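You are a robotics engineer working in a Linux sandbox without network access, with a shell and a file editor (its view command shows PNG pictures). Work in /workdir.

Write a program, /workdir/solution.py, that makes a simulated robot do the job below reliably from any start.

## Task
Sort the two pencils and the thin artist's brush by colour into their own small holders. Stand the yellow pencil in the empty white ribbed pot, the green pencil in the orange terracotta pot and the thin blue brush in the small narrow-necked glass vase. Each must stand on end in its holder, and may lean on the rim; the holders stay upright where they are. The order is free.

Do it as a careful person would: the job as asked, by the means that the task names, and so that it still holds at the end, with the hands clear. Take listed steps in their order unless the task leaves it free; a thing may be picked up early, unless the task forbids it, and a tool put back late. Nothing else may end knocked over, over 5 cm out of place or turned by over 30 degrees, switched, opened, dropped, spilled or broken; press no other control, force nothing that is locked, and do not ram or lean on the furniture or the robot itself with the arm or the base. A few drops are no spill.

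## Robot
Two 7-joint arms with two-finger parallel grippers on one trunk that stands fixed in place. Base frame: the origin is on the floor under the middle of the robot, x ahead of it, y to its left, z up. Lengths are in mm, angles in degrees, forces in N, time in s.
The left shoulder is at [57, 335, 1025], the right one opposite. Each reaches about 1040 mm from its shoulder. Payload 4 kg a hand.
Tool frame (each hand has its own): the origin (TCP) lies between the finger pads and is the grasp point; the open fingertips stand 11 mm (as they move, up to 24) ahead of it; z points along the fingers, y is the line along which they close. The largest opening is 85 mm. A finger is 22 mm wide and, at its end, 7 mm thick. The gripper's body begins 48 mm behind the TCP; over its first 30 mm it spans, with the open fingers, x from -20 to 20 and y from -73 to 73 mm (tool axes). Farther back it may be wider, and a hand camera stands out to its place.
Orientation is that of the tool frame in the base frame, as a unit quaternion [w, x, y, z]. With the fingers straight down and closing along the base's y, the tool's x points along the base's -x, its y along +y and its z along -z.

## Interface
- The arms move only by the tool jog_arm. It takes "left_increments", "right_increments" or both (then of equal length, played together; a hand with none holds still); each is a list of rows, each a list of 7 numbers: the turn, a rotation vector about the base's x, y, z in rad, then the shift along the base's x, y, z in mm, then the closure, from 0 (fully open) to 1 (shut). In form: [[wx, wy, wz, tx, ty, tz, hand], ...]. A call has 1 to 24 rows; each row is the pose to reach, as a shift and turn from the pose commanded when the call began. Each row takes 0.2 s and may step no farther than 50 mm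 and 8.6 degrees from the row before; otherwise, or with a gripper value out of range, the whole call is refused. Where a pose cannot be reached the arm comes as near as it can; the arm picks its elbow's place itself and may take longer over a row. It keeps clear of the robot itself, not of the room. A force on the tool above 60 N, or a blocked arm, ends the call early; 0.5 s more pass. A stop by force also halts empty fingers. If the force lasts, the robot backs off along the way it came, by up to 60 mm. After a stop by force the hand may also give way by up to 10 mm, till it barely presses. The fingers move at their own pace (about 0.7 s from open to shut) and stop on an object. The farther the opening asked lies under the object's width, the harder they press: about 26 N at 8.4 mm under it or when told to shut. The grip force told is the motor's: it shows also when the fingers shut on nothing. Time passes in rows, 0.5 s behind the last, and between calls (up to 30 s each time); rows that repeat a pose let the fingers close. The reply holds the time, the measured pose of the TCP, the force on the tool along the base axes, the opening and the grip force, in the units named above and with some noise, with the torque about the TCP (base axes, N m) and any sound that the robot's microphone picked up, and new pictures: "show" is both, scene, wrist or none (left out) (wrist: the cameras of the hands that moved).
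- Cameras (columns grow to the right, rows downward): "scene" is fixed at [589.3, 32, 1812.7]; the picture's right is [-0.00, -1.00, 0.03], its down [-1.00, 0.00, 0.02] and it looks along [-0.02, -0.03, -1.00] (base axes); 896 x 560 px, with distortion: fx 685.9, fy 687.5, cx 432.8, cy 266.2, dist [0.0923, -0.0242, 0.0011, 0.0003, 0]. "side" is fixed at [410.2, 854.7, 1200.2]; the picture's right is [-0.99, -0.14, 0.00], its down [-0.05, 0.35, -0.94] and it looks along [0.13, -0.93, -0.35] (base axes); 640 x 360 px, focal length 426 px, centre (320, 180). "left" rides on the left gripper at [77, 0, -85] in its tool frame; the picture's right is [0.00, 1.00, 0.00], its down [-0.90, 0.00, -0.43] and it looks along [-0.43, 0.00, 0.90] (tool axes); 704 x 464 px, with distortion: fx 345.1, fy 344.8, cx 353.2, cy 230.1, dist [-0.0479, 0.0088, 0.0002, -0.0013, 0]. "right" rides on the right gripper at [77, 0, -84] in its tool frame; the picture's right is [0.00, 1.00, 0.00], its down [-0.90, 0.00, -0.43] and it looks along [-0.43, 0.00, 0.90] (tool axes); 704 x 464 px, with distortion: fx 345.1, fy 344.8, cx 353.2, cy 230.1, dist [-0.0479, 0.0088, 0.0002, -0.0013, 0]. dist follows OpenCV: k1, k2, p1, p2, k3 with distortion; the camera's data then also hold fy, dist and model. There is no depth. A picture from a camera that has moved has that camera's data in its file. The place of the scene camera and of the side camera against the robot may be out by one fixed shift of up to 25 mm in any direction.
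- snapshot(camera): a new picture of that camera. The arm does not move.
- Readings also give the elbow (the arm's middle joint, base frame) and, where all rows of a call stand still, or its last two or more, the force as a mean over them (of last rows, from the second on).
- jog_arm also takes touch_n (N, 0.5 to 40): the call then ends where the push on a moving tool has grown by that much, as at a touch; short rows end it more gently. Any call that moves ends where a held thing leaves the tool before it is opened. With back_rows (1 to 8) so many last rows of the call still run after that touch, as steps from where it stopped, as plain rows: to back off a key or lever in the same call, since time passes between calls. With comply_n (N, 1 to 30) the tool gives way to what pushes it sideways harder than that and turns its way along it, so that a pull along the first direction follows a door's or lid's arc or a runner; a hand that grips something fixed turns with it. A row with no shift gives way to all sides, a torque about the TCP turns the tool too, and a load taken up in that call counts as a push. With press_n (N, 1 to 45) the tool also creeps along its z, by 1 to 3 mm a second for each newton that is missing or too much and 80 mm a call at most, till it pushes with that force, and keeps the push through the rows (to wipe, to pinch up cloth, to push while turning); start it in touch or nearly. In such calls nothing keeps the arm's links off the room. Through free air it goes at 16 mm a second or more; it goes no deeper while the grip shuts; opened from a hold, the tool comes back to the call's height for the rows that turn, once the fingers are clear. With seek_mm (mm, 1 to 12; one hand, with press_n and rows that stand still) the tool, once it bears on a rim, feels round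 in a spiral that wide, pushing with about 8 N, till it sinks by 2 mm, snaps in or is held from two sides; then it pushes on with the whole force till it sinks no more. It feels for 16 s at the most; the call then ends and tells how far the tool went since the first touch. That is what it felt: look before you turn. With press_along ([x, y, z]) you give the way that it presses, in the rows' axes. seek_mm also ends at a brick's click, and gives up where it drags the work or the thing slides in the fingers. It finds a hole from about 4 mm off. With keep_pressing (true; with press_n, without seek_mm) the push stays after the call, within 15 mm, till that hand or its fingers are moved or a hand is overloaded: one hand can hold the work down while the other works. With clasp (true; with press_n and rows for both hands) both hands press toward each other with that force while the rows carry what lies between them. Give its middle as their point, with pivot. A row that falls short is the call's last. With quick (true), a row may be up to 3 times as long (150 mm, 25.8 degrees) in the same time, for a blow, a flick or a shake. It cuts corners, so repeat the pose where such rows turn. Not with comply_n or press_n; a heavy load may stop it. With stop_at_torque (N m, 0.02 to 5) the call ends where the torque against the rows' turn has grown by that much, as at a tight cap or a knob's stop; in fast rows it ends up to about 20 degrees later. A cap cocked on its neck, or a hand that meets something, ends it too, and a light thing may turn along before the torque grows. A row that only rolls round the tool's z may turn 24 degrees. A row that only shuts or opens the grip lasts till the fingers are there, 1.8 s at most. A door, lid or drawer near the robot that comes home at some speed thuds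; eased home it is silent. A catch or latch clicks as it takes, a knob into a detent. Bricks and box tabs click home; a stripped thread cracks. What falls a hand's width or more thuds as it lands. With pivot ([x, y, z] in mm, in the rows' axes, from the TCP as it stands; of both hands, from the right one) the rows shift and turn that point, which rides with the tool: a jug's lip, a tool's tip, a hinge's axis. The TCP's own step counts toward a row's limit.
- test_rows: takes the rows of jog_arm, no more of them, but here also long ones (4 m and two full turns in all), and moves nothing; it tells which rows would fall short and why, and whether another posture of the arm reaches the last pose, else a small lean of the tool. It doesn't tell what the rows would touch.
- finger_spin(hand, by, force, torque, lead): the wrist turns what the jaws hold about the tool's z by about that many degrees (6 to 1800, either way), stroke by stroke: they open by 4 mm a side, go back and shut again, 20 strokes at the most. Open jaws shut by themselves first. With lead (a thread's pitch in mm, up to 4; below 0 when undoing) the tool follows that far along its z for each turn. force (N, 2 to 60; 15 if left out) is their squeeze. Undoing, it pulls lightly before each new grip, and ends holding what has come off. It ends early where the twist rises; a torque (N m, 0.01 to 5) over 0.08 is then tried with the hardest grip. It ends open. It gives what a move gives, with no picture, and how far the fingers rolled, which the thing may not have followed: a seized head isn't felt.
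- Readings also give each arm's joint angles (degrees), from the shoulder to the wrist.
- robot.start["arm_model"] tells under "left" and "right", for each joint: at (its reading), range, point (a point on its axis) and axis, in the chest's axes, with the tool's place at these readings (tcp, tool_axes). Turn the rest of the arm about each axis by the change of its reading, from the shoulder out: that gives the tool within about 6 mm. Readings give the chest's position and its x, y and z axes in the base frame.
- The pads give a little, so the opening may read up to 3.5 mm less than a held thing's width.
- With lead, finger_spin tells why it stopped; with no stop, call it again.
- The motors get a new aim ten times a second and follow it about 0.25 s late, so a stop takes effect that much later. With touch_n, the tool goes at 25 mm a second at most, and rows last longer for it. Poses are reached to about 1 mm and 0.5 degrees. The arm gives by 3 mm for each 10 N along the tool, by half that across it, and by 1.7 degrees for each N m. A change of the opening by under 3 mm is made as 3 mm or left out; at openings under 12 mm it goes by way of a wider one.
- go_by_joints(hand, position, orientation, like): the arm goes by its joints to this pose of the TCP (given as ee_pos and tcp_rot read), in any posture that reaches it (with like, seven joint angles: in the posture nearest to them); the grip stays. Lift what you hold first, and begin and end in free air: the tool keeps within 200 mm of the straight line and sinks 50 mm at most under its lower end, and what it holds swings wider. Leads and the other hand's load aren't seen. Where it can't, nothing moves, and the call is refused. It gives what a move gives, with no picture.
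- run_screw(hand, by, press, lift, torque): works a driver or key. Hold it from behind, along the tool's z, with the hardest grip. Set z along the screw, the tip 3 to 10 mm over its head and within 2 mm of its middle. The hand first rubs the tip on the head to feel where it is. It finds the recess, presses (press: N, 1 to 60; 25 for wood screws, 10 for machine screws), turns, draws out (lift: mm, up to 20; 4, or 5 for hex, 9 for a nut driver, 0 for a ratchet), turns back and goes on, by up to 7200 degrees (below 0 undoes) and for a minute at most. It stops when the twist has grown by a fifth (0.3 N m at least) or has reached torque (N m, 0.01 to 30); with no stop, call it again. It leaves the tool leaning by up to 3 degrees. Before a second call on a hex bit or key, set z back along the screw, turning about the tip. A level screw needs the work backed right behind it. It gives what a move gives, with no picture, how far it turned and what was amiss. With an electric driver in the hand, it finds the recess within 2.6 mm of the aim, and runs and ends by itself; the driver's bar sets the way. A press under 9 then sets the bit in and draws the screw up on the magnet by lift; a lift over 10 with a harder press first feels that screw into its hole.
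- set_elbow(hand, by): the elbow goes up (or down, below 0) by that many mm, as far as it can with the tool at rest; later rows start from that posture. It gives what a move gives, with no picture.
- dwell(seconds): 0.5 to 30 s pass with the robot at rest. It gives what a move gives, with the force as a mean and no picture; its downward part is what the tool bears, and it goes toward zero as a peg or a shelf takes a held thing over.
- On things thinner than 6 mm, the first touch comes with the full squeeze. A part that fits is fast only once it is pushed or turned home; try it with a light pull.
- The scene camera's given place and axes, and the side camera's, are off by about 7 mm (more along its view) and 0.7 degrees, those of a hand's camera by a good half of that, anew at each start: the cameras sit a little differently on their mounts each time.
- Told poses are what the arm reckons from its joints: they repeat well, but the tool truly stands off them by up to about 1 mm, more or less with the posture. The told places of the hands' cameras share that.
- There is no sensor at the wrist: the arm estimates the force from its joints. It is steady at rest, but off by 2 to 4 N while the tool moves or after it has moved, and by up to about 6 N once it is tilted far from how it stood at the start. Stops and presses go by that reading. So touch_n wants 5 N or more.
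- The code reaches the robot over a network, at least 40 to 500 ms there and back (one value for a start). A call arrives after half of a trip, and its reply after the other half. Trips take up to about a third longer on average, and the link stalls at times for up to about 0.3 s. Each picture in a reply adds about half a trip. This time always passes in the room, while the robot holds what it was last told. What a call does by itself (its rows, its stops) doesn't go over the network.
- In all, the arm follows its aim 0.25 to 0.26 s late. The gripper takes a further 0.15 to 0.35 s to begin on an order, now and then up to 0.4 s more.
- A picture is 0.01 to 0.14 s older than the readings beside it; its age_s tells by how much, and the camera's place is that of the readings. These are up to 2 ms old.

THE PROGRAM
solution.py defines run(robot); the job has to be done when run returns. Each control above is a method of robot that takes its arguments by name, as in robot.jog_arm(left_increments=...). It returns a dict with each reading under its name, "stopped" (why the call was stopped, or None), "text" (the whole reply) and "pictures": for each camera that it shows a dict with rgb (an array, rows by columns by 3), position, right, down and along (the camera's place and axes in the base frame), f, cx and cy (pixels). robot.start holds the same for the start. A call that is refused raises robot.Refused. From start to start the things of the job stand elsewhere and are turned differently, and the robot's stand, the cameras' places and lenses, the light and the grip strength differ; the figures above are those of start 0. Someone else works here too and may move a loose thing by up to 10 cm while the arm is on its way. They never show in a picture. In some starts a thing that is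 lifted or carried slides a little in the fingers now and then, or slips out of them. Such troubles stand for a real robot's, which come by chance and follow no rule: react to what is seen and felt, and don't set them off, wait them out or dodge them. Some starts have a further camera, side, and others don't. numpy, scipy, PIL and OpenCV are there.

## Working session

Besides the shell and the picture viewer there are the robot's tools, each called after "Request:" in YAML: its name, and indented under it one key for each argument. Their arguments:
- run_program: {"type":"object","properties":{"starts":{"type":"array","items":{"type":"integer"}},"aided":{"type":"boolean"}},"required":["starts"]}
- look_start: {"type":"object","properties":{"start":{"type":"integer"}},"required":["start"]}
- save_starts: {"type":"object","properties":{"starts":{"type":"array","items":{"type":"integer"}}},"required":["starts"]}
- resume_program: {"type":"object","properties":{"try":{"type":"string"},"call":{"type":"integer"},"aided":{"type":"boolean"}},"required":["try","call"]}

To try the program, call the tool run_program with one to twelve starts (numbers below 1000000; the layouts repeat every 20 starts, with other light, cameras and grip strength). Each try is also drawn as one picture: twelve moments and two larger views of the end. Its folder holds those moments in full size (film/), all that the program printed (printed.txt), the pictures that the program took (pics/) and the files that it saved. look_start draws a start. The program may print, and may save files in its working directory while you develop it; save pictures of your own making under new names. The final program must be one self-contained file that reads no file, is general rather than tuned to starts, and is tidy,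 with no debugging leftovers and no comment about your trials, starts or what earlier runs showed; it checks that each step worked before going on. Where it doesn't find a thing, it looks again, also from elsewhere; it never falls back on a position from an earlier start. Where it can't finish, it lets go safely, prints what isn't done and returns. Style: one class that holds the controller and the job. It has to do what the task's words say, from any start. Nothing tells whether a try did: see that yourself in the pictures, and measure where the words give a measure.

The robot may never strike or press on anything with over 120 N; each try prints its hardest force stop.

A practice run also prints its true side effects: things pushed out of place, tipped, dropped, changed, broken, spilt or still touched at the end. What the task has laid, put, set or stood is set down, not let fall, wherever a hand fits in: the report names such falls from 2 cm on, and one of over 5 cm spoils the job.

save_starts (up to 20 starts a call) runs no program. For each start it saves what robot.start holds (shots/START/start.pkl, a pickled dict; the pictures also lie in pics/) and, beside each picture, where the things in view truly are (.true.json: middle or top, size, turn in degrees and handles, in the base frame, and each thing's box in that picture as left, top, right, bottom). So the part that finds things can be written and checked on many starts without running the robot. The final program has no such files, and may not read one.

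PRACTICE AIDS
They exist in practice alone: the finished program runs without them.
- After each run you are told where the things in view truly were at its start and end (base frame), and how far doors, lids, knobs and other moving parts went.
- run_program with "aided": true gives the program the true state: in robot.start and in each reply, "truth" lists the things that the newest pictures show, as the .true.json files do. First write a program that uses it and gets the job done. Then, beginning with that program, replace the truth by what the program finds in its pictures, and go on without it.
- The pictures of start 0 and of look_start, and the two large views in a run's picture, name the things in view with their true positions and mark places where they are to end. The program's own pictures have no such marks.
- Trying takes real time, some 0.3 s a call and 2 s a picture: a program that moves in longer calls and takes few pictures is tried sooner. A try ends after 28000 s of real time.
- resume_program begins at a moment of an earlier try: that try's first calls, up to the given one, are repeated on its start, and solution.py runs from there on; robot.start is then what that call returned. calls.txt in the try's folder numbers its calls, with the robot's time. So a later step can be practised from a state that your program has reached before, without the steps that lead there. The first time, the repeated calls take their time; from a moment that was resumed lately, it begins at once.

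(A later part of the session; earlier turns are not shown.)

```bash
cd /workdir && cat dev/p4_ctl.py
```

```text
# ---------------------------------------------------------------------------- the job

def run(robot):
    Sorter(robot).work()


class Sorter:
    """Controller and job. A step that goes wrong raises RuntimeError and is taken up again."""

    def __init__(self, robot):
        self.robot = robot
        self.readings = {}
        self.note(robot.start)
        chest = np.array(robot.start["chest position"]), np.array(robot.start["chest axes"])
        self.arms = {h: make_arm(robot.start["arm_model"][h], *chest) for h in SIDE}
        self.closure = {h: 0.0 for h in SIDE}
        self.held = {h: None for h in SIDE}
        self.trail = {h: [] for h in SIDE}
        self.mounts = {c: np.zeros(6) for c in CAMERAS}
        self.gains = {c: np.ones(3) for c in CAMERAS}
        self.clutter = None
        self.front = 0.0
        self.rims = {}
        self.standing = {}
        self.lying = {}
        self.last_seen = {}
        self.tries = {stick["name"]: 0 for stick, _ in JOBS}

    # ------------------------------------------------------------------------ readings

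    def note(self, reply):
        self.readings.update({k: v for k, v in reply.items() if k.startswith(tuple(SIDE))})
        return reply.get("stopped")

    def pose(self, hand):
        w, x, y, z = self.readings[f"{hand}_tcp_rot"]
        return np.array(self.readings[f"{hand}_ee_pos"]), Rotation.from_quat([x, y, z, w]).as_matrix()

    def joints(self, hand):
        return np.array(self.readings[f"{hand}_joint angles"])

    def opening(self, hand):
        return self.readings[f"{hand}_gripper_width"]

    def look(self, camera):
        view = make_view(self.robot.snapshot(camera=camera)["pictures"][camera], camera)
        mount(view, self.mounts[camera])
        view.gain = self.gains[camera]
        return view

    # ------------------------------------------------------------------------ clearance

    def room_gap(self, points):
        """Distance from points to the nearest clutter or holder, the table left out."""
        gap = np.full(points.shape[:-1], 500.0)
        if self.clutter is not None:
            cells = np.clip((points - ROOM_CORNER) // CELL, 0, np.array(ROOM_CELLS) - 1).astype(int)
            gap = self.clutter[cells[..., 0], cells[..., 1], cells[..., 2]]
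        for _, holder in JOBS:
            if holder["name"] in self.rims:
                aside = np.linalg.norm(points[..., :2] - self.rims[holder["name"]][:2], axis=-1)
                for radius, top in holder["outline"]:
                    out, over = aside - radius, points[..., 2] - top
                    gap = np.minimum(gap, np.hypot(np.maximum(out, 0), np.maximum(over, 0)))
        for foot, top in self.standing.values():
            along = np.clip((points - foot) @ (top - foot) / ((top - foot) @ (top - foot)), 0, 1)
            nearest = foot + along[..., None] * (top - foot)
            gap = np.minimum(gap, np.linalg.norm(points - nearest, axis=-1) - 14)
        return gap

    def body(self, hand, q=None):
        """Spheres that cover an arm and what it holds, as it stands or in a given posture."""
        p, rot, points, _ = forward(self.arms[hand], self.joints(hand) if q is None else q)
        centres, radii = arm_spheres(self.arms[hand], p, rot, points[3], self.opening(hand))
        if self.held[hand] is not None:
            centres = np.vstack([centres, p + self.stick_points(self.held[hand]) @ rot.T])
            radii = np.r_[radii, np.full(len(centres) - len(radii), 15)]
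        return centres, radii

    @staticmethod
    def stick_points(hold):
        return hold.tip + np.linspace(0, hold.stick["length"], 9)[:, None] * hold.way

    def other_sticks(self, stick):
        """Points along each of the other sticks, as it lies or stands."""
        ends = {name: (lying.blunt, 2 * lying.middle - lying.blunt)
                for name, lying in self.lying.items() if lying is not None}
        ends.update(self.standing)
        return [np.linspace(*pair, 20) for name, pair in ends.items() if name != stick["name"]]

    def crowding(self, hand, p, rot, elbow, opening, other):
        """Cost of an arm's nearness to the room, the trunk and the other arm's spheres, if those
        are given; infinite where it would touch."""
        centres, radii = arm_spheres(self.arms[hand], p, rot, elbow, opening)
        gap = self.room_gap(centres) - radii
        gap[..., 6:] = np.minimum(gap[..., 6:], centres[..., 6:, 2] - radii[6:] - TABLE)
        gap = np.minimum(gap, np.linalg.norm(centres[..., :2], axis=-1) - radii - 90)
        to_base = centres[..., :-5, :] - self.arms[hand].shoulder
        to_base[..., 2] = np.maximum(to_base[..., 2], 0)
        gap[..., :-5] = np.minimum(gap[..., :-5], np.linalg.norm(to_base, axis=-1) - radii[:-5] - 70)
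        if other is not None:
            for centre, radius in zip(*other):
                gap = np.minimum(gap, np.linalg.norm(centres - centre, axis=-1) - radii - radius - 25)
        wanted = np.where(centres[..., 2] > 1050, 80, 35)
        cost = (np.maximum(1 - gap / wanted, 0) ** 2).sum(-1) * 2
        return np.where(gap.min(-1) < 2, np.inf, cost)

    def rate(self, hand, stages, other=None):
        """Best posture for each of n candidates that pass through stages (p, rot, opening).

        Gives the joint angles (stages, n, 7) and the costs (n)."""
        solved = [postures(self.arms[hand], p, rot) for p, rot, _ in stages]
        total = sum(cost for _, _, cost in solved) / len(stages)
        for (a, _, _), (b, _, _) in zip(solved, solved[1:]):
            total += ((a - b) ** 2).sum(-1) / 90 ** 2
        total[total > np.sort(total, axis=1)[:, 7:8]] = np.inf
        for (p, rot, opening), (_, elbow, _) in zip(stages, solved):
            n, k = np.nonzero(np.isfinite(total))
            total[n, k] += self.crowding(hand, p[n], rot[n], elbow[n, k], opening, other)
        near = (((solved[0][0] - self.joints(hand)) / 400) ** 2).sum(-1)
        n, k = np.arange(len(total)), (total + near).argmin(1)
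        return np.array([q[n, k] for q, _, _ in solved]), total[n, k]

    # ------------------------------------------------------------------------ motion

    def rows(self, hand, goals, step):
        """Poses from the present one through the goals, in steps that jog_arm takes."""
        p, rot = self.pose(hand)
        path = []
        for goal, goal_rot in goals:
            swing = Rotation.from_matrix(goal_rot @ rot.T).as_rotvec()
            count = int(max(np.linalg.norm(goal - p), np.linalg.norm(swing) * 300) / step) + 1
            path += [(p + (goal - p) * t, Rotation.from_rotvec(swing * t).as_matrix() @ rot)
                     for t in np.arange(1, count + 1) / count]
            p, rot = goal, goal_rot
        return path

    def increments(self, hand, path):
        p, rot = self.pose(hand)
        return {f"{hand}_increments": [
            np.r_[Rotation.from_matrix(r @ rot.T).as_rotvec(), x - p, self.closure[hand]].tolist()
            for x, r in path]}

    def glide(self, hand, *goals, step=30, touch=None):
        """Move in straight lines through the goals (p, rot). Tells whether a touch ended it."""
        path = self.rows(hand, goals, step)
        extra = {} if touch is None else {"touch_n": touch}
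        for i in range(0, len(path), 24):
            stopped = self.note(self.robot.jog_arm(**self.increments(hand, path[i:i + 24]), **extra))
            self.check_hold(hand, stopped)
            if stopped and touch is None:
                raise RuntimeError(f"the {hand} arm was stopped: {stopped}")
            if stopped:
                return True
        short = self.pose(hand)[0] - goals[-1][0]
        if touch is not None and 3 < np.linalg.norm(short) < 40:
            # Held up by a push too soft to count as a touch: take the pressure off.
            self.nudge(hand, short.tolist(), rows=1)
            return True
        if np.linalg.norm(short) > 8:
            raise RuntimeError(f"the {hand} hand fell short of its goal")
        return False

    def nudge(self, hand, shift, rows):
        row = [0, 0, 0, *shift, self.closure[hand]]
        self.note(self.robot.jog_arm(**{f"{hand}_increments": [row] * rows}))

    def fingers(self, hand, opening):
        self.closure[hand] = 1 - opening / FULL_OPENING
        self.nudge(hand, (0, 0, 0), rows=6)

    def check_hold(self, hand, stopped):
        if self.held[hand] is not None and (self.opening(hand) < 1.2 or "left the tool" in (stopped or "")):
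            name, self.held[hand] = self.held[hand].stick["name"], None
            self.last_seen[name] = self.pose(hand)[0]
            raise RuntimeError(f"the {name} has slipped out of the fingers")

    def route_cost(self, hand, stops):
        """Cost of moving by the joints through a list of postures."""
        q = np.vstack([np.linspace(a, b, int(np.abs(a - b).max() / 4) + 2)[1:]
                       for a, b in zip(stops, stops[1:])])
        p, rot, points, _ = forward(self.arms[hand], q)
        other = self.body(OTHER[hand])
        cost = self.crowding(hand, p, rot, points[:, 3], self.opening(hand), other)
        cost += (np.maximum(np.abs(p[:, 1]) - 700, 0) / 50) ** 2 + (np.maximum(p[:, 2] - 1350, 0) / 50) ** 2
        if self.held[hand] is not None:
            stick = p[:, None] + self.stick_points(self.held[hand]) @ np.swapaxes(rot, 1, 2)
            gap = np.minimum(self.room_gap(stick), stick[..., 2] - TABLE).min(1)
            for centre, radius in zip(*other):
                gap = np.minimum(gap, np.linalg.norm(stick - centre, axis=-1).min(1) - radius - 20)
            cost += np.where(gap < 8, np.inf, 3 * np.maximum(1 - gap / 45, 0) ** 2)
            cost += np.maximum(self.front + 60 - stick[..., 0].mean(1), 0) / 40
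        return cost.max() + cost.sum() / 10 + len(q) / 30 + 0.3 * len(stops)

    def routes(self, hand, goal):
        """Clear ways from the present posture to the goal's, the best first."""
        arm, start = self.arms[hand], self.joints(hand)

        def shifted(q, by):
            p, rot = forward(arm, q)[:2]
            options, _, cost = postures(arm, (p + by)[None], rot[None])
            cost = cost[0] + ((options[0] - q) ** 2).sum(-1) / 30 ** 2
            return [options[0, cost.argmin()]] if np.isfinite(cost.min()) else []

        shifts = [(0, 0, 90), (-80, 0, 160), (-60, 150 * SIDE[hand], 130), (-140, -50 * SIDE[hand], 20)]
        leads, tails = ([[]] + [shifted(q, by) for by in shifts] for q in (start, goal))
        options = [a + b for a in leads for b in tails]
        options += [shifted((start + goal) / 2, by) for by in shifts + [(100, 0, 60), (0, 0, 250)]]
        costs = [self.route_cost(hand, [start] + via + [goal]) for via in options]
        return [options[i] + [goal] for i in np.argsort(costs) if np.isfinite(costs[i])]

    def swing(self, hand, goal):
        """Go by the joints to a posture, on a way that is clear. Tells whether it got there."""
        self.back_out(hand)
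        for attempt in range(3):
            routes = self.routes(hand, goal)
            if len(routes) <= attempt:
                return False
            try:
                for stop in routes[attempt]:
                    start = self.joints(hand)
                    for q in np.linspace(start, stop, int(np.abs(stop - start).max() / 75) + 2)[1:]:
                        self.advance(hand, q)
                return True
            except self.robot.Refused:
                continue
        return False

    def advance(self, hand, q):
        """One leg of a way. An arm that bears on something after it goes back, and all clutter
        gets a wider berth from then on."""
        start = self.joints(hand)
        self.go(hand, q)
        if np.linalg.norm(self.readings[f"{hand}_force"]) > 15:
            self.go(hand, start)
            if self.clutter is not None:
                self.clutter -= CELL
            raise RuntimeError(f"the {hand} arm has brushed against something")
        self.trail[hand] = self.trail[hand][-2:] + [start]

    def back_out(self, hand):
        """Take an arm that stands too close to something back the way it came."""
        while self.trail[hand]:
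            elbow = np.array(self.readings[f"{hand}_elbow"])
            if np.isfinite(self.crowding(hand, *self.pose(hand), elbow, self.opening(hand), None)):
                return
            self.go(hand, self.trail[hand].pop())

    def go(self, hand, q):
        p, rot = forward(self.arms[hand], q)[:2]
        stopped = self.note(self.robot.go_by_joints(
            hand=hand, position=p.tolist(), like=q.tolist(),
            orientation=np.roll(Rotation.from_matrix(rot).as_quat(), 1).tolist()))
        self.check_hold(hand, stopped)
        if stopped:
            raise RuntimeError(f"the {hand} arm was stopped: {stopped}")

    def visit(self, hand, p, yaw, pitch):
        """Bring the hand to a pose in free air. Tells whether it got there."""
        p, rot = np.array(p, float), hand_axes(yaw, pitch)
        if np.abs(self.pose(hand)[0] - p).max() < 10 and np.abs(self.pose(hand)[1] - rot).max() < 0.05:
            return True
        q, cost = self.rate(hand, [(p[None], rot[None], self.opening(hand))], self.body(OTHER[hand]))
        return bool(np.isfinite(cost[0])) and self.swing(hand, q[0, 0])

    def park(self, hand):
        return self.visit(hand, (410, 480 * SIDE[hand], 1180), -45 * SIDE[hand], 60)

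    # ------------------------------------------------------------------------ survey

    def survey(self):
        """Look the table over, calibrate the cameras, find the holders and map the clutter."""
        views = [make_view(self.robot.start["pictures"][h], h) for h in SIDE]
        triples = []
        p, rot = self.pose("right")
        self.glide("right", (np.array([440, -430, 1170.0]), rot))
        for hand, side in SIDE.items():
            if self.visit(hand, (520, 170 * side, 1130), -90 * side, 35):
                views.append(self.look(hand))
            for p, pitch in (((520, 170 * side, 1180), 42), ((600, 200 * side, 1230), 78)):
                if self.visit(hand, p, 0, pitch):
                    triples.append(self.look_thrice(hand))
                    views += triples[-1][::2]
            if self.park(hand):
                views.append(self.look(hand))
        views.append(self.look("scene"))
        errors, left_over = calibrate(views)
        if left_over > 3 or not triples:
            raise RuntimeError("the cameras could not be calibrated")
        self.mounts = dict(zip(CAMERAS, errors))
        for _, view, _ in triples:
            mount(view, self.mounts[view.camera])
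        self.balance_colours(views)
        for _, holder in JOBS:
            rim = find_rim(views, holder)
            if rim is not None and rim.count >= 2:
                self.rims[holder["name"]] = rim.centre
        self.map_clutter([stereo_points(*pair) for triple in triples
                          for pair in itertools.combinations(triple, 2)])

    def look_thrice(self, hand):
        """Pictures from the corners of a small triangle that lies across the camera's view."""
        views = [self.look(hand)]
        p, rot = self.pose(hand)
        for shift in ((-30 * SIDE[hand], -52, 0), (-60 * SIDE[hand], 0, 0)):
            self.glide(hand, (p + views[0].told_axes @ shift, rot), step=20)
            views.append(self.look(hand))
        return views

    def balance_colours(self, views):
        """Gains for each camera that give the table its usual colour."""
        points = level_grid((450, -400), (250, 800), TABLE, 4)
        for camera in CAMERAS:
            own = [view for view in views if view.camera == camera]
            wood = np.median(np.vstack([rgb[seen] for rgb, seen in
                                        (sample(view, points, view.rgb) for view in own)]), axis=0)
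            self.gains[camera] = np.clip(np.array([1.42, 1, 0.62]) * wood[1] / wood, 0.8, 1.25)
            for view in own:
                view.gain = self.gains[camera]

    def map_clutter(self, clouds):
        """The table's front edge, and a distance field of all on it but for the holders.

        A surface counts where two stereo pairs show it. Low things are taken as solid down
        to the table; high ones, whose undersides aren't seen, get a wide berth."""
        flat = np.concatenate([points[np.abs(points[:, 2] - TABLE) < 8, 0] for points in clouds])
        self.front = float(np.percentile(flat, 0.2))
        solid, votes = np.zeros(ROOM_CELLS, bool), np.zeros(ROOM_CELLS, np.uint8)
        for points in clouds:
            cells = ((points - ROOM_CORNER) // CELL).astype(int)
            keep = (points[:, 2] > TABLE + 22) & (points[:, 0] > 380)
            keep &= ((cells >= 0) & (cells < ROOM_CELLS)).all(1)
            for _, holder in JOBS:
                if holder["name"] in self.rims:
                    aside = np.linalg.norm(points[:, :2] - self.rims[holder["name"]][:2], axis=1)
                    keep &= (aside > holder["outline"][0][0] + 25) | (points[:, 2] > holder["rim"] + 50)
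            counts = np.zeros(ROOM_CELLS, np.float32)
            np.add.at(counts, tuple(cells[keep].T), 1)
            surface = (counts > 0) & (ndimage.uniform_filter(counts, 3) > 15.5 / 27)
            solid |= surface
            votes += ndimage.maximum_filter(surface, 3)
        solid &= votes >= 2
        high = ROOM_CORNER[2] + CELL * np.arange(ROOM_CELLS[2]) > 1000
        low = np.maximum.accumulate((solid & ~high)[..., ::-1], axis=2)[..., ::-1]
        self.clutter = np.minimum(distance_field(low) - 4, distance_field(solid & high) - 24)
```

```bash
cd /workdir && cat dev/p5_job.py
```

```text
    # ------------------------------------------------------------------------ planning

    @staticmethod
    def grip_pose(stick, lying, flipped, tilt):
        """Pose of the hand with its fingertips on the table round the stick, and the hold
        that this gives. The hand leans by tilt toward the end that will be the upper one."""
        way = -lying.way if flipped else lying.way
        tip = lying.blunt + lying.way * stick["length"] * flipped
        reach = stick["grip"] - 6 * flipped
        rot = hand_axes(bearing(way), -tilt)
        corner = np.array([PAD_HALF, 0, FINGERTIP])
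        p = tip + way * (reach + PAD_HALF * max(1 - tilt / 30, 0.3)) - rot @ corner
        p[2] = TABLE - (rot @ corner)[2]
        return p, rot, Record(stick=stick, flipped=flipped, tip=(tip - p) @ rot, way=way @ rot,
                              reach=(p + rot @ PINCH_AT - tip) @ way)

    def stand_poses(self, hold, holder, rot):
        """Tool positions with the stick's tip over the mouth, and on the holder's floor."""
        aside = holder["offset"] * unit((rot @ hold.way) * (1, 1, 0))
        above = self.rims[holder["name"]] + 30 * UP + aside - rot @ hold.tip
        return above, above - (30 + holder["rim"] - holder["floor"]) * UP

    def plan_stand(self, hand, hold, holder):
        """Ways to hold the stick over and in its holder: tool axes, first posture and cost."""
        pitch = np.degrees(np.arctan2(hold.way[0], -hold.way[2]))
        rot, extra = [], []
        for yaw in range(-180, 180, 12):
            for toward in (0, 45, -45, 90, -90, 180) if holder["lean"] else (0,):
                rot.append(turn(heading(yaw + toward + 90), holder["lean"]) @ hand_axes(yaw, pitch))
                extra.append(abs(toward) / 120)
        rot = np.array(rot)
        above, down = self.stand_poses(hold, holder, rot)
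        back = down - 55 * rot[:, :, 2]
        q, cost = self.rate(hand, [(above, rot, 8), (down, rot, RELEASE), (back, rot, RELEASE),
                                   (back + 60 * UP, rot, FULL_OPENING)])
        return rot, q[0], cost + extra

    def plan_pick(self, stick, lying, holder):
        """Grips on a lying stick from which it can be stood in its holder, the best first."""
        plans = []
        for hand in SIDE:
            for flipped in (False, True)[:1 + stick["reversible"]]:
                for tilt in (0, 10, 20, 30):
                    p, rot, hold = self.grip_pose(stick, lying, flipped, tilt)
                    stages = [((p + HOVER * UP)[None], rot[None], FULL_OPENING), (p[None], rot[None], PINCH)]
                    q, cost = self.rate(hand, stages)
                    if not np.isfinite(cost[0]):
                        continue
                    _, ends, costs = self.plan_stand(hand, hold, holder)
                    total = cost[0] + (costs + (((ends - q[0]) / 150) ** 2).sum(-1)).min()
                    total += ((tilt - 17) / 12) ** 2 + 4 * flipped
                    if np.isfinite(total):
                        plans.append(Record(hand=hand, flipped=flipped, tilt=tilt, hover=q[0, 0], cost=total))
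        return sorted(plans, key=lambda plan: plan.cost)

    def plan_fetch(self, stick, place):
        """Any grips on a stick, however it lies or leans, the best first."""
        level = unit(np.cross(UP, place.way + (1e-6, 0, 0)))
        poses, extra = [], []
        for along, side, tilt, roll in itertools.product(
                np.linspace(30, stick["length"] - 30, 9), (1, -1), (-25, 0, 20, 35, 50),
                (0,) if place.flat else range(-180, 180, 30)):
            rot = np.column_stack([side * place.way, -side * level, np.cross(level, place.way)])
            rot = turn(place.way, roll) @ rot @ turn([0, 1, 0], -tilt)
            p = place.blunt + along * place.way - rot @ PINCH_AT * (1 if place.flat else 0.6)
            lift = max(TABLE - self.lowest_point(p, rot, 0 if place.flat else 8), 0)
            if place.flat or lift < 8:
                poses.append((p + (TABLE - self.lowest_point(p, rot, 0) if place.flat else lift) * UP, rot))
                extra.append(((along - 0.6 * stick["length"]) / 45) ** 2 + ((tilt - 12) / 20) ** 2)
        if not poses:
            return []
        p, rot = (np.array(part) for part in zip(*poses))
        plans = []
        for hand in SIDE:
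            stages = [(p - 75 * rot[:, :, 2], rot, FETCH), (p, rot, FETCH), (p + 120 * UP, rot, 8)]
            q, cost = self.rate(hand, stages)
            plans += [Record(hand=hand, p=p[i], rot=rot[i], hover=q[0, i], cost=cost[i] + extra[i])
                      for i in np.nonzero(np.isfinite(cost))[0]]
        return sorted(plans, key=lambda plan: plan.cost)

    @staticmethod
    def lowest_point(p, rot, half_opening):
        return p[2] + FINGERTIP * rot[2, 2] - PAD_HALF * abs(rot[2, 0]) - half_opening * abs(rot[2, 1])

    def plan_lay(self, hand, holder):
        """Poses that lay the held stick on a free part of the table, the best first; for the
        first of them it is made sure that the stick can be stood in its holder from there."""
        hold = self.held[hand]
        stick, points = hold.stick, self.stick_points(hold)
        others = self.other_sticks(stick)
        level = np.degrees(np.arctan2(hold.way[0], -hold.way[2])) % 180 - 90
        plans = []
        for x, y, yaw in itertools.product((90, 130, 170), range(-280, 330, 60), range(0, 360, 30)):
            rot = hand_axes(yaw, level)
            p = np.array([self.front + x, y, 0]) - rot @ points[4]
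            p[2] += TABLE - self.lowest_point(p, rot, 0)
            laid = p + points @ rot.T
            gap = min([self.room_gap(laid).min(), 3 * (laid[:, 0].min() - self.front + 25)]
                      + [2 * np.linalg.norm(laid[:, None] - other, axis=-1).min() for other in others])
            if gap > 50:
                cost = max(150 - gap, 0) / 20 + abs(y - self.rims[holder["name"]][1]) / 300
                plans.append(Record(p=p, rot=rot, laid=laid[::-1] if hold.flipped else laid, cost=cost))
        if not plans:
            return []
        p, rot = np.array([plan.p for plan in plans]), np.array([plan.rot for plan in plans])
        q, costs = self.rate(hand, [(p + HOVER * UP, rot, 8), (p, rot, PINCH)])
        for plan, hover, cost in zip(plans, q[0], costs):
            plan.hover, plan.cost = hover, plan.cost + cost + (((hover - self.joints(hand)) / 150) ** 2).sum()
        plans = sorted((plan for plan in plans if np.isfinite(plan.cost)), key=lambda plan: plan.cost)
        for plan in plans[:24:3]:
            lying = Record(blunt=plan.laid[0], way=unit(plan.laid[-1] - plan.laid[0]))
            if self.plan_pick(stick, lying, holder):
                return [plan] + plans
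        return plans

    def plan_watch(self, hand, targets, heights, other, facing=None, keep_off=()):
        """Postures from which a hand's camera sees the targets past the other arm, the best first.

        facing is the normal of a plane that must not be seen edge on; keep_off lists shifts
        that the other arm is yet to make."""
        azimuth, height, distance, roll = (a.ravel() for a in np.meshgrid(
            np.arange(0, 360, 20), heights, (270, 350, 450, 580), (-45, 0, 45)))
        aimed = turn(UP, azimuth) @ turn([0, 1, 0], height)
        rot = aimed @ turn([1, 0, 0], roll) @ hand_axes(0, 103)
        eyes = targets.mean(0) - aimed[:, :, 0] * distance[:, None]
        extra = (distance / 330) ** 2 + (roll / 70) ** 2
        if facing is not None:
            squarely = np.abs(aimed[:, :, 0] @ facing)
            extra += np.where(squarely < 0.4, np.inf, 6 * (1 - squarely) ** 2)
        shares = np.linspace(0, 0.94, 25)[:, None, None]
        lines = eyes[:, None, None] + shares * (targets - eyes[:, None, None])
        for centre, radius in zip(other[0][6:31], other[1][6:31]):
            extra[np.linalg.norm(lines - centre, axis=-1).min((1, 2)) < radius] = np.inf
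        keep = np.isfinite(extra) & (self.room_gap(lines[:, :21]).min((1, 2)) > 3)
        if not keep.any():
            return []
        p, rot = (eyes - rot @ CAMERA_AT)[keep], rot[keep]
        (q,), cost = self.rate(hand, [(p, rot, FULL_OPENING)], other)
        cost += extra[keep] + (((q - self.joints(hand)) / 250) ** 2).sum(-1)
        elbows = forward(self.arms[hand], q)[2][:, 3]
        centres, sizes = arm_spheres(self.arms[hand], p, rot, elbows, FULL_OPENING)
        for shift in keep_off:
            for centre, radius in zip(other[0] + shift, other[1]):
                cost[(np.linalg.norm(centres - centre, axis=-1) - sizes).min(1) < radius + 30] = np.inf
        return [Record(q=q[i], cost=cost[i]) for i in np.argsort(cost) if np.isfinite(cost[i])]

    def plan_aim(self, hand, holder, q):
        """Postures for the other arm to watch the stick, held in posture q, go into its holder."""
        p, rot = forward(self.arms[hand], q)[:2]
        points = p + self.stick_points(self.held[hand]) @ rot.T
        targets = np.array([self.rims[holder["name"]] + 5 * UP, points[0], points[5]])
        return self.plan_watch(OTHER[hand], targets, (35, 45, 55), self.body(hand, q), rot[:, 1],
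                               [-150 * UP, -150 * UP - 60 * rot[:, 2]])

    def plan_carry(self, hand, holder, failed):
        """Ways to hold the stick over its holder in the other camera's sight, the best first.

        failed lists the directions of the fingers with which it has gone wrong."""
        rot, q, cost = self.plan_stand(hand, self.held[hand], holder)
        cost += (((q - self.joints(hand)) / 150) ** 2).sum(-1)
        for way in failed:
            cost += 2 * (rot[:, :, 2] @ way > np.cos(np.radians(20)))
        plans = []
        while np.isfinite(cost.min()) and len(plans) < 6:
            i = cost.argmin()
            spots = self.plan_aim(hand, holder, q[i])
            if spots:
                plans.append(Record(q=q[i], rot=rot[i], cost=cost[i] + spots[0].cost))
            cost[rot[:, :, 2] @ rot[i, :, 2] > np.cos(np.radians(15))] = np.inf
        return sorted(plans, key=lambda plan: plan.cost)
```

```bash
cd /workdir && cat dev/p6_job.py
```

```text
    # ------------------------------------------------------------------------ looking

    def overview(self):
        """Pictures of the table with both arms out of the way; follows holders that moved."""
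        for hand in SIDE:
            self.park(hand)
        views = [self.look(camera) for camera in CAMERAS]
        for _, holder in JOBS:
            self.follow_holder(views, holder)
        return views

    def follow_holder(self, views, holder):
        """Update a holder's place from new views. Tells whether they show it."""
        known = self.rims.get(holder["name"])
        if known is not None:
            rim = find_rim(views, holder, known, reach=8)
            if rim is not None and np.linalg.norm(rim.centre - known) < 4:
                return True
        rim = find_rim(views, holder, known)
        if rim is None or rim.count < 2:
            return False
        self.rims[holder["name"]] = rim.centre
        return True

    def close_views(self, target):
        """Pictures of a place from close by, one from each hand that can get there."""
        views, targets = [], np.array([target, target + 70 * UP])
        for hand in SIDE:
            spots = self.plan_watch(hand, targets, (50, 65), self.body(OTHER[hand]))
            if any(self.swing(hand, spot.q) for spot in spots[:4]):
                views.append(self.look(hand))
            self.park(hand)
        return views

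    @staticmethod
    def places_to_search(last):
        places = SEARCH_PLACES if last is None else [last[:2]] + SEARCH_PLACES
        return [np.array([x, y, TABLE + 60.0]) for x, y in places]

    def locate_holder(self, views, holder):
        """Find a holder, from close by if the views don't show it. Tells whether it was found."""
        if self.follow_holder(views, holder):
            return True
        for place in self.places_to_search(self.rims.get(holder["name"])):
            rim = find_rim(views + self.close_views(place), holder)
            if rim is not None and rim.count >= 2:
                self.rims[holder["name"]] = rim.centre
                return True
        return False

    def locate_stick(self, views, stick):
        """Where a stick lies or leans, from close by if the views don't show it; or None."""
        found, searched = self.lying[stick["name"]], []
        for place in self.places_to_search(self.last_seen.get(stick["name"])):
            if found is None:
                close = self.close_views(place)
                searched += close
                found = (find_agreed(views + searched, stick)
                         or find_propped(views + close, stick, place, self.other_sticks(stick)))
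        return found

    def look_between_fingers(self, hand, stick, lying, flipped):
        """The lying stick's place from close up; None if it isn't where it is expected.

        The end of the paint next to the grip gives the place along it. Where glare hides that
        end or pales the paint, the stick's line alone is taken."""
        view = self.look(hand)
        view.clear[2:-2, 2:-2] = 255
        way = -lying.way if flipped else lying.way
        at = stick["paint"][0 if flipped else 1]
        expected = lying.blunt + lying.way * at
        side = np.cross(UP, way)
        points = grid(expected - 150 * way - 30 * side, way, side, 190, 60)
        plain = next(trace_paint(view, stick, points, expected), None)
        paint = plain or next(trace_paint(view, stick, points, expected, benefit=0.08), None)
        if paint is None:
            return None
        low, high = sorted(paint.ends, key=lambda end: end @ way)
        line, short = unit(high - low), (expected - high) @ way
        if (plain is None or short > 5) and paint.length + short < np.ptp(stick["paint"]) + 25:
            high = high + line * short
        if np.linalg.norm(high - expected) > 9 or angle_between(line, way) > 6:
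            return None
        way = -line if flipped else line
        return Record(blunt=high - way * at, way=way, middle=high + way * (stick["length"] / 2 - at))

    def measure_hold(self, hand, view):
        """Update how the stick sits in the fingers from the other hand's picture.

        It may have turned or slid down; a shorter reach means that its end can't be made out."""
        hold = self.held[hand]
        stick = hold.stick
        p, rot = self.pose(hand)
        points = grid(p + rot @ (-230, 0, -130), rot[:, 2], rot[:, 0], 350, 240)
        paint = next(trace_paint(view, stick, points, p + rot @ PINCH_AT), None)
        if paint is None:
            return False
        ends = (paint.ends - p) @ rot
        far = int(np.linalg.norm(ends - PINCH_AT, axis=1).argmax())
        way = unit(ends[1 - far] - ends[far])
        bare = stick["length"] - stick["paint"][1] if hold.flipped else stick["paint"][0]
        tip = ends[far] - way * bare
        reach, aside = (PINCH_AT - tip) @ way, np.linalg.norm(np.cross(PINCH_AT - tip, way))
        if paint.length < 70 or aside > 18 or reach > stick["length"]:
            return False
        hold.tip, hold.way = tip - way * max(hold.reach - 3 - reach, 0), way
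        return True

    # ------------------------------------------------------------------------ picking

    def reach_for(self, plans):
        """Bring a hand to the start of the first plan that it can get to. Gives that plan."""
        for plan in plans[:6]:
            if self.park(OTHER[plan.hand]) and self.swing(plan.hand, plan.hover):
                return plan
        return None

    def pick(self, stick, lying, plan):
        """Pinch the lying stick under the hand and lift it."""
        hand = plan.hand
        moved = RuntimeError(f"the {stick['name']} is not where it was seen")
        near = [closer for closer in find_lying(self.look(hand), stick, lying.middle)
                if np.linalg.norm(closer.middle - lying.middle) < 15]
        closer = near[0] if near else self.look_between_fingers(hand, stick, lying, plan.flipped)
        if closer is None or angle_between(closer.way, lying.way) > 8:
            raise moved
        p, rot, _ = self.grip_pose(stick, closer, plan.flipped, plan.tilt)
        self.closure[hand] = 1 - PINCH / FULL_OPENING
        self.glide(hand, (p + 60 * UP, rot), (p + 16 * UP, rot), step=12)
        lying = self.look_between_fingers(hand, stick, closer, plan.flipped)
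        if lying is None:
            raise moved
        p, rot, hold = self.grip_pose(stick, lying, plan.flipped, plan.tilt)
        self.glide(hand, (p + 13 * UP, rot), step=6)
        if self.lower(hand, p, rot, 7) > 3:
            raise RuntimeError(f"the fingers did not come down on the table round the {stick['name']}")
        self.fingers(hand, 0)
        if not 3 < self.opening(hand) < 12:
            raise RuntimeError(f"the fingers missed the {stick['name']}")
        self.held[hand] = hold
        self.lift(hand, p, rot)

    def lift(self, hand, p, rot):
        """Raise the stick; one at the table's edge is first brought in, close over the top."""
        points = self.stick_points(self.held[hand]) @ rot.T
        wanted = max(self.front + 90 - (p + points)[:, 0].mean(), 0)
        for inward in np.linspace(wanted, 0, 4):
            low = p + (inward, 0, 14)
            stages = [(at[None], rot[None], 8) for at in (low, low + (HOVER - 14) * UP)]
            cost = self.rate(hand, stages, self.body(OTHER[hand]))[1][0]
            if cost < 8 and self.room_gap(low + points).min() > 15:
                break
        self.glide(hand, (p + 14 * UP, rot), step=5)
        self.glide(hand, (low, rot), (low + (HOVER - 14) * UP, rot), step=15)

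    def lower(self, hand, p, rot, beyond):
        """Go down gently to a touch, at most so far beyond p. Gives the height over p there.

        An early touch counts only when it repeats, since the arm's force reading wanders."""
        height = np.inf
        while self.glide(hand, (p - beyond * UP, rot), step=2.5, touch=6):
            before, height = height, self.pose(hand)[0][2] - p[2]
            if height < 3 or before - height < 1.5:
                return height
        return -beyond

    def fetch(self, stick, place, holder, attempt):
        """Take a stick out of an awkward place by any grip, and lay it where there is room."""
        plans = self.plan_fetch(stick, place)
        plan = self.reach_for(plans[min(2 * attempt, len(plans) // 2):])
        if plan is None:
            raise RuntimeError(f"there is no way to grip the {stick['name']}")
        hand, p, rot = plan.hand, plan.p, plan.rot
        self.fingers(hand, FETCH)
        self.glide(hand, (p - 12 * rot[:, 2], rot), step=5, touch=8)
        self.glide(hand, (p, rot), step=2.5, touch=8)
        self.fingers(hand, 0)
        if not 2 < self.opening(hand) < 12:
            raise RuntimeError(f"the fingers missed the {stick['name']}")
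        p = self.pose(hand)[0]
        self.held[hand] = Record(stick=stick, flipped=False, tip=(place.blunt - p) @ rot, way=place.way @ rot)
        self.glide(hand, (p + 14 * UP, rot), step=5)
        self.glide(hand, (p + 120 * UP, rot), step=12)
        self.lay_down(hand, holder)

    def lay_down(self, hand, holder):
        self.park(OTHER[hand])
        name = self.held[hand].stick["name"]
        for plan in self.plan_lay(hand, holder)[:8]:
            if self.swing(hand, plan.hover):
                self.glide(hand, (plan.p + 14 * UP, plan.rot), step=5, touch=8)
                self.lower(hand, plan.p, plan.rot, 7)
                self.held[hand], self.last_seen[name] = None, plan.p
                self.withdraw(hand, PINCH)
                return
        raise RuntimeError(f"there is no room to lay the {name} down")

    def withdraw(self, hand, opening):
        """Let go, draw the fingers straight back and rise."""
        self.fingers(hand, opening)
        p, rot = self.pose(hand)
        self.glide(hand, (p - 55 * rot[:, 2], rot), (p - 55 * rot[:, 2] + 60 * UP, rot), step=12)
        self.fingers(hand, FULL_OPENING)

    # ------------------------------------------------------------------------ standing

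    def stand(self, hand, holder):
        """Stand the held stick in its holder; after a hitch, lift it clear and start over."""
        failed = []
        while len(failed) < 5:
            try:
                rot = self.carry(hand, holder, failed)
                self.insert(hand, holder, self.aim(hand, holder, rot, len(failed)))
                return
            except RuntimeError as trouble:
                if self.held[hand] is None:
                    raise
                print(f"Lining up again: {trouble}.")
            p, rot = self.pose(hand)
            failed.append(rot[:, 2])
            rise = holder["rim"] + 30 - (p + rot @ self.held[hand].tip)[2]
            if rise > 0:
                self.glide(hand, (p + rise * UP, rot), step=8)
            self.park(OTHER[hand])
            self.follow_holder([self.look(camera) for camera in (OTHER[hand], "scene")], holder)
        raise RuntimeError(f"nothing could be stood in the {holder['name']}")

    def carry(self, hand, holder, failed):
        """Turn the stick upright over its holder. Gives the tool's axes there."""
        for plan in self.plan_carry(hand, holder, failed):
            if self.swing(hand, plan.q):
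                return plan.rot
        raise RuntimeError(f"there is no way to the {holder['name']}")

    def aim(self, hand, holder, rot, attempt):
        """Line the stick up over the mouth by the other hand's camera. Gives the tool's axes."""
        hold, helper = self.held[hand], OTHER[hand]
        wanted = rot @ hold.way
        spots = self.plan_aim(hand, holder, self.joints(hand))
        if not any(self.swing(helper, spot.q) for spot in spots[min(3 * attempt, len(spots) // 2):][:4]):
            raise RuntimeError(f"there is no view of the {holder['name']}")
        for play in np.linspace(1, 1.75, 6) * holder["play"]:
            view = self.look(helper)
            self.rims[holder["name"]] = self.check_rim(view, holder, 12)
            if not self.measure_hold(hand, view):
                break
            rot = Rotation.align_vectors([wanted], [rot @ hold.way])[0].as_matrix() @ rot
            above = self.stand_poses(hold, holder, rot)[0] - 14 * UP
            p, now = self.pose(hand)
            miss = above + rot @ hold.tip - p - now @ hold.tip
            askew = angle_between(now @ hold.way, wanted)
            if max(np.linalg.norm(miss * (1, 1, 0.3)), askew) < play:
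                return rot
            lift = min(np.linalg.norm(miss[:2]), 20) * UP
            self.glide(hand, (above + lift, rot), (above, rot), step=8)
        raise RuntimeError(f"the {hold.stick['name']} could not be lined up with the {holder['name']}")

    def check_rim(self, view, holder, tolerance):
        """The rim's middle in this view, which has to show it where it is known to be."""
        known = self.rims[holder["name"]]
        rim = find_rim([view], holder, known, reach=12)
        if rim is None or np.linalg.norm(rim.centre - known) > tolerance:
            raise RuntimeError(f"the {holder['name']} is not where it was seen")
        return rim.centre

    def insert(self, hand, holder, rot):
        """Lower the stick till it stands on the holder's floor, let go and draw back."""
        hold = self.held[hand]
        above, down = self.stand_poses(hold, holder, rot)
        if self.lower(hand, above - 45 * UP, rot, 0) > 3:
            raise RuntimeError(f"the {hold.stick['name']} met the rim of the {holder['name']}")
        self.check_rim(self.look(OTHER[hand]), holder, 5)
        self.glide(hand, (down + 20 * UP, rot), step=5, touch=6)
        if not -14 < self.lower(hand, down, rot, 15) < 18:
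            raise RuntimeError(f"the {hold.stick['name']} did not meet the floor of the {holder['name']}")
        p, rot = self.pose(hand)
        self.standing[hold.stick["name"]] = tuple(p + self.stick_points(hold)[[0, -1]] @ rot.T)
        self.held[hand], self.last_seen[hold.stick["name"]] = None, p
        self.withdraw(hand, RELEASE)

    def confirm(self, views, stick, holder):
        """Tell whether the views show the stick standing in the holder, and note how."""
        found = holder["name"] in self.rims and find_standing(views, stick, holder, self.rims[holder["name"]])
        if found:
            self.standing[stick["name"]] = found
        return bool(found)

    def inspect(self, views, stick, holder):
        """Tell whether the stick stands in its holder, looking closer if that is in doubt."""
        name = stick["name"]
        self.lying[name] = None
        if self.confirm(views, stick, holder):
            return True
        self.lying[name] = find_agreed(views, stick)
        if self.lying[name] is not None:
            self.last_seen[name] = self.lying[name].middle
        elif holder["name"] in self.rims:
            if self.confirm(views + self.close_views(self.rims[holder["name"]]), stick, holder):
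                return True
        self.standing.pop(name, None)
        return False

    # ------------------------------------------------------------------------ the whole job

    def sort(self, views, stick, holder):
        """One go at a stick: into its holder or, if no grip allows that, to a better place."""
        attempt = self.tries[stick["name"]]
        place = self.locate_stick(views, stick) if self.locate_holder(views, holder) else None
        self.tries[stick["name"]] += 1 if place else ATTEMPTS // 2 + 1
        if place is None:
            raise RuntimeError(f"the {stick['name']} or the {holder['name']} is nowhere to be seen")
        direct = place.flat and attempt % 5 < 4
        plan = self.reach_for(self.plan_pick(stick, place, holder)) if direct else None
        if plan is None:
            self.fetch(stick, place, holder, attempt)
        else:
            self.pick(stick, place, plan)
            self.stand(plan.hand, holder)

    def free_hands(self):
        """Put down what is held and bring both hands, open, to a safe height."""
        for hand in SIDE:
            if self.held[hand] is not None:
                self.lay_down(hand, next(holder for stick, holder in JOBS if stick is self.held[hand].stick))
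            elif self.pose(hand)[0][2] < TABLE + 180 and self.opening(hand) < 80:
                self.withdraw(hand, PINCH)
            elif self.opening(hand) < 80:
                self.fingers(hand, FULL_OPENING)

    def give_up(self):
        """Set down what a hand still holds right where it is, and take the hands away."""
        for hand in SIDE:
            with contextlib.suppress(RuntimeError, self.robot.Refused):
                if self.held[hand] is not None:
                    p, rot = self.pose(hand)
                    self.glide(hand, (np.r_[p[:2], TABLE], rot), step=4, touch=6)
                    self.held[hand] = None
                    self.withdraw(hand, PINCH)
                self.park(hand)

    def work(self):
        undone = JOBS
        for _ in range(len(JOBS) * ATTEMPTS + 3):
            try:
                self.free_hands()
                if self.clutter is None:
                    self.survey()
                views = self.overview()
                undone = [job for job in JOBS if not self.inspect(views, *job)]
                left = [job for job in undone if self.tries[job[0]["name"]] < ATTEMPTS]
                if not left:
                    break
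                self.sort(views, *min(left, key=lambda job: self.tries[job[0]["name"]] // 3))
            except (RuntimeError, ValueError, self.robot.Refused) as trouble:
                print(f"Trying again: {trouble}.")
        if undone:
            self.give_up()
        for stick, holder in undone:
            print(f"Not done: the {stick['name']} does not stand in the {holder['name']}.")
```

```bash
cd /workdir && ls runs/032_start317 && cat dev/dbg.py | head -80; cat dev/trace.py | head -80; cat runs/032_start317/detail.txt | head -150
```

```text
calls.txt
clutter.npz
detail.txt
film
film.png
log.pkl
pics
printed.txt
solution.py


import pickle, time, builtins
DET=open('detail.txt','w')
def print(*a):
    builtins.print(*a,file=DET,flush=True)
    if str(a[0]).startswith(('Not done',)): builtins.print(*a)
LOG=[]; FORCES=[]
_look=Sorter.look; _note=Sorter.note; _survey=Sorter.survey; _go=Sorter.go; _mc=Sorter.map_clutter
np.set_printoptions(suppress=True,linewidth=200,precision=1)
def slim(v):
    d=dict(vars(v)); d['rgb']=cv2.imencode('.png',d['rgb'])[1]; del d['clear']; return d
def dlook(s,c):
    r=s.robot.snapshot(camera=c); v=make_view(r['pictures'][c],c); mount(v,s.mounts[c]); v.gain=s.gains[c]
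    v.truth=r.get('truth'); v.poses={h:s.pose(h) for h in SIDE}; v.n=len(LOG); v.clock=s.clock
    v.held={h:None if s.held[h] is None else dict(vars(s.held[h])) for h in SIDE}; v.rims=dict(s.rims)
    v.tag=sys._getframe(1).f_code.co_name
    LOG.append(v); return v
def dnote(s,r):
    s.clock=r.get('clock',getattr(s,'clock',0)); s.reply=r
    if r.get('stopped'): print('   STOP',s.clock,r['stopped'])
    return _note(s,r)
def dgo(s,h,q):
    t=s.clock
    try: _go(s,h,q)
    except s.robot.Refused as e: print('   REFUSED',h,q,e); raise
    FORCES.append(round(float(np.linalg.norm(s.readings[h+'_force'])),1))
    if np.abs(s.joints(h)-q).max()>30: print('   go differs',h,q,s.joints(h))
def dsurvey(s):
    t=time.process_time(); _survey(s)
    for v in LOG: mount(v,s.mounts[v.camera]); v.gain=s.gains[v.camera]
    print('survey',s.clock,'cpu',round(time.process_time()-t),{k:v for k,v in s.rims.items()})
def dmc(s,P):
    _mc(s,P); np.savez_compressed('clutter.npz',c=s.clutter.astype(np.float16))
import sys
Sorter.look=dlook; Sorter.note=dnote; Sorter.go=dgo; Sorter.survey=dsurvey; Sorter.map_clutter=dmc
def run(robot):
    s=Sorter(robot)
    try: s.work()
    finally:
        import resource; print('peak MB',resource.getrusage(0).ru_maxrss//1024,'cpu',round(time.process_time())); print('forces',sorted(FORCES)[-5:])
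        pickle.dump(dict(views=[slim(v) for v in LOG],survey=[slim(v) for v in getattr(s,'survey_views',[])],rims=s.rims,mounts=s.mounts),open('log.pkl','wb'))

def tr(T):
    return [[int(x) for x in t['centre']] for t in T or [] if t['name'] in('pencil','art brush') and t['centre'][2]>900]
def wrapm(name,fmt):
    f=getattr(Sorter,name)
    def g(s,*a,**k):
        try: r=f(s,*a,**k)
        except RuntimeError as e: print(f' {s.clock} {name} raised {e}'); raise
        print(f' {s.clock} {name}',fmt(s,a,r)); return r
    setattr(Sorter,name,g)
def hs(s,h):
    H=s.held[h]
    if H is None: return None
    p,R=s.pose(h); return f'w={s.opening(h)} tip {H.tip[::2]} ang {np.degrees(np.arctan2(H.way[0],-H.way[2])):.1f} mid {p+R@(H.tip+H.way*H.stick["length"]/2)}'
LY=lambda r: r and f'{r.middle} {bearing(r.way):.1f} up {np.degrees(np.arcsin(r.way[2])):.0f}'
wrapm('locate_stick',lambda s,a,r:(a[1]['tint'],LY(r)))
wrapm('plan_pick',lambda s,a,r:[(p.hand[0],int(p.flipped),p.tilt,round(float(p.cost),1)) for p in r[:4]])
wrapm('lower',lambda s,a,r:(round(float(r),1),s.readings[a[0]+'_force']))
wrapm('check_rim',lambda s,a,r:r)
wrapm('pick',lambda s,a,r:(a[2].hand,s.readings[a[2].hand+'_grip_force'],hs(s,a[2].hand)))
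wrapm('fetch',lambda s,a,r:'ok')
wrapm('close_views',lambda s,a,r:(a[0],[v.n for v in r]))
wrapm('plan_fetch',lambda s,a,r:(len(r),[(p.hand[0],p.p,p.rot[:,2],round(float(p.cost),1)) for p in r[:2]]))
wrapm('plan_lay',lambda s,a,r:(len(r),[(p.p,round(float(p.cost),1)) for p in r[:2]]))
wrapm('carry',lambda s,a,r:(hs(s,a[0]),r[:,2].round(2).tolist()))
wrapm('measure_hold',lambda s,a,r:(r,hs(s,a[0]),tr(a[1].truth),a[1].n))
wrapm('confirm',lambda s,a,r:(a[1]['tint'],r and (np.mean(s.standing[a[1]['name']],0),round(angle_between(np.diff(s.standing[a[1]['name']],axis=0)[0],UP)))))
_n2=Sorter.note
def n3(s,r):
    if r.get('stopped') and 'as much as was asked' in r['stopped']:
        s.clock=r['clock']; return _note(s,r)
    return _n2(s,r)
Sorter.note=n3
survey 76.3 cpu 41 {'white ribbed pot': array([707.5,  49. , 852. ]), 'terracotta pot': array([845.7, -39.5, 857. ]), 'glass vase': array([ 427.4, -145.2,  909. ])}
 76.3 confirm ('yellow', False)
 76.3 confirm ('green', False)
 76.3 confirm ('blue', False)
 76.3 locate_stick ('yellow', '[392.  115.6 763.8] -4.5 up 0')
 76.3 plan_pick [('l', 0, 20, 0.6), ('r', 0, 20, 1.0), ('l', 0, 10, 1.1), ('r', 0, 10, 1.4)]
 126.4 lower (-0.3, [-0.2, -0.6, 0.6])
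 133.9 pick ('left', 24.3, 'w=7.8 tip [-125.3   69.6] ang 70.0 mid [481.5 114.7 864.3]')
 142.6 carry ('w=7.8 tip [-125.3   69.6] ang 70.0 mid [747.8  29.5 967.6]', [0.81, -0.36, -0.46])
 146.2 check_rim [707.6  47.3 852. ]
 146.2 measure_hold (True, 'w=7.8 tip [-128.1   69.3] ang 71.3 mid [748.   29.  965.4]', [], 22)
 148.1 check_rim [708.   47.5 852. ]
 148.1 measure_hold (True, 'w=7.8 tip [-128.6   70.4] ang 70.9 mid [749.2  29.  953.6]', [], 23)
 151.9 lower (0.0, [0.9, 0.3, -2.6])
 151.9 check_rim [707.7  47.3 852. ]
 158.8 lower (-5.0, [0.1, 0.2, -2.5])
 178.8 confirm ('yellow', (array([749.3,  29.1, 852.3]), 4))
 178.8 confirm ('green', False)
 178.8 confirm ('blue', False)
 178.8 locate_stick ('green', '[449.6  -3.3 763.8] 155.1 up -0')
 178.8 plan_pick [('r', 0, 20, 1.4), ('r', 0, 10, 1.6), ('r', 0, 30, 2.5), ('l', 0, 10, 2.5)]
 196.8 lower (0.1, [1.8, 1.5, 2.1])
 203.4 pick ('right', 23.4, 'w=7.8 tip [-125.3   69.6] ang 70.0 mid [481.   -5.9 863.6]')
 213.5 carry ('w=7.8 tip [-125.3   69.6] ang 70.0 mid [868.7   1.  972.5]', [0.43, 0.75, -0.51])
 217.3 check_rim [845.5 -39.8 857. ]
 217.3 measure_hold (True, 'w=7.8 tip [-124.6   69.5] ang 70.1 mid [868.8   1.4 973.4]', [], 30)
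 219.9 check_rim [845.3 -39.9 857. ]
 219.9 measure_hold (True, 'w=7.8 tip [-124.9   69.3] ang 70.0 mid [869.    1.  958.6]', [], 31)
 223.7 lower (0.0, [8.2, 1.4, -2.4])
 223.7 check_rim [845.6 -39.8 857. ]
 230.7 lower (-1.5, [7.8, 2.2, -1.6])
 246.2 confirm ('yellow', (array([749.3,  29.1, 852.3]), 4))
 246.2 confirm ('green', (array([860.1, -13.1, 834.1]), 38))
 246.2 confirm ('blue', False)
 246.2 locate_stick ('blue', '[ 491.1 -215.2  764.6] -94.5 up -0')
 246.2 plan_pick [('r', 0, 20, 4.1), ('r', 0, 30, 4.3), ('r', 0, 10, 4.4), ('r', 0, 0, 6.2)]
 267.2 lower (-0.1, [3.2, 1.1, 0.5])
 273.2 pick ('right', 24.2, 'w=8.1 tip [-147.2   76.7] ang 70.0 mid [ 490.6 -214.   865.3]')
 287.4 carry ('w=8.1 tip [-147.2   76.7] ang 70.0 mid [ 423.4 -142.9 1054.5]', [-0.29, 0.89, -0.34])
 291.2 check_rim [ 428.  -145.3  909. ]
 291.2 measure_hold (True, 'w=8.1 tip [-143.    79.1] ang 68.6 mid [ 423.6 -142.1 1057.6]', [], 38)
 293.0 check_rim [ 428.  -145.3  909. ]
 293.0 measure_hold (True, 'w=8.1 tip [-143.9   79.2] ang 68.7 mid [ 427.3 -145.6 1036.4]', [], 39)
 296.8 lower (0.0, [6.9, 4.4, -0.4])
 296.8 check_rim [ 428.  -145.3  909. ]
 305.0 lower (-0.3, [7.1, 4.5, -0.2])
 319.7 confirm ('yellow', (array([747.9,  26.3, 851.9]), 7))
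 319.7 confirm ('green', (array([858.7, -13.4, 833.7]), 39))
 319.7 confirm ('blue', (array([ 428.7, -145.3,  883.3]), 7))
peak MB 304 cpu 52
forces [8.5, 8.8, 9.4, 10.0, 10.9]
```

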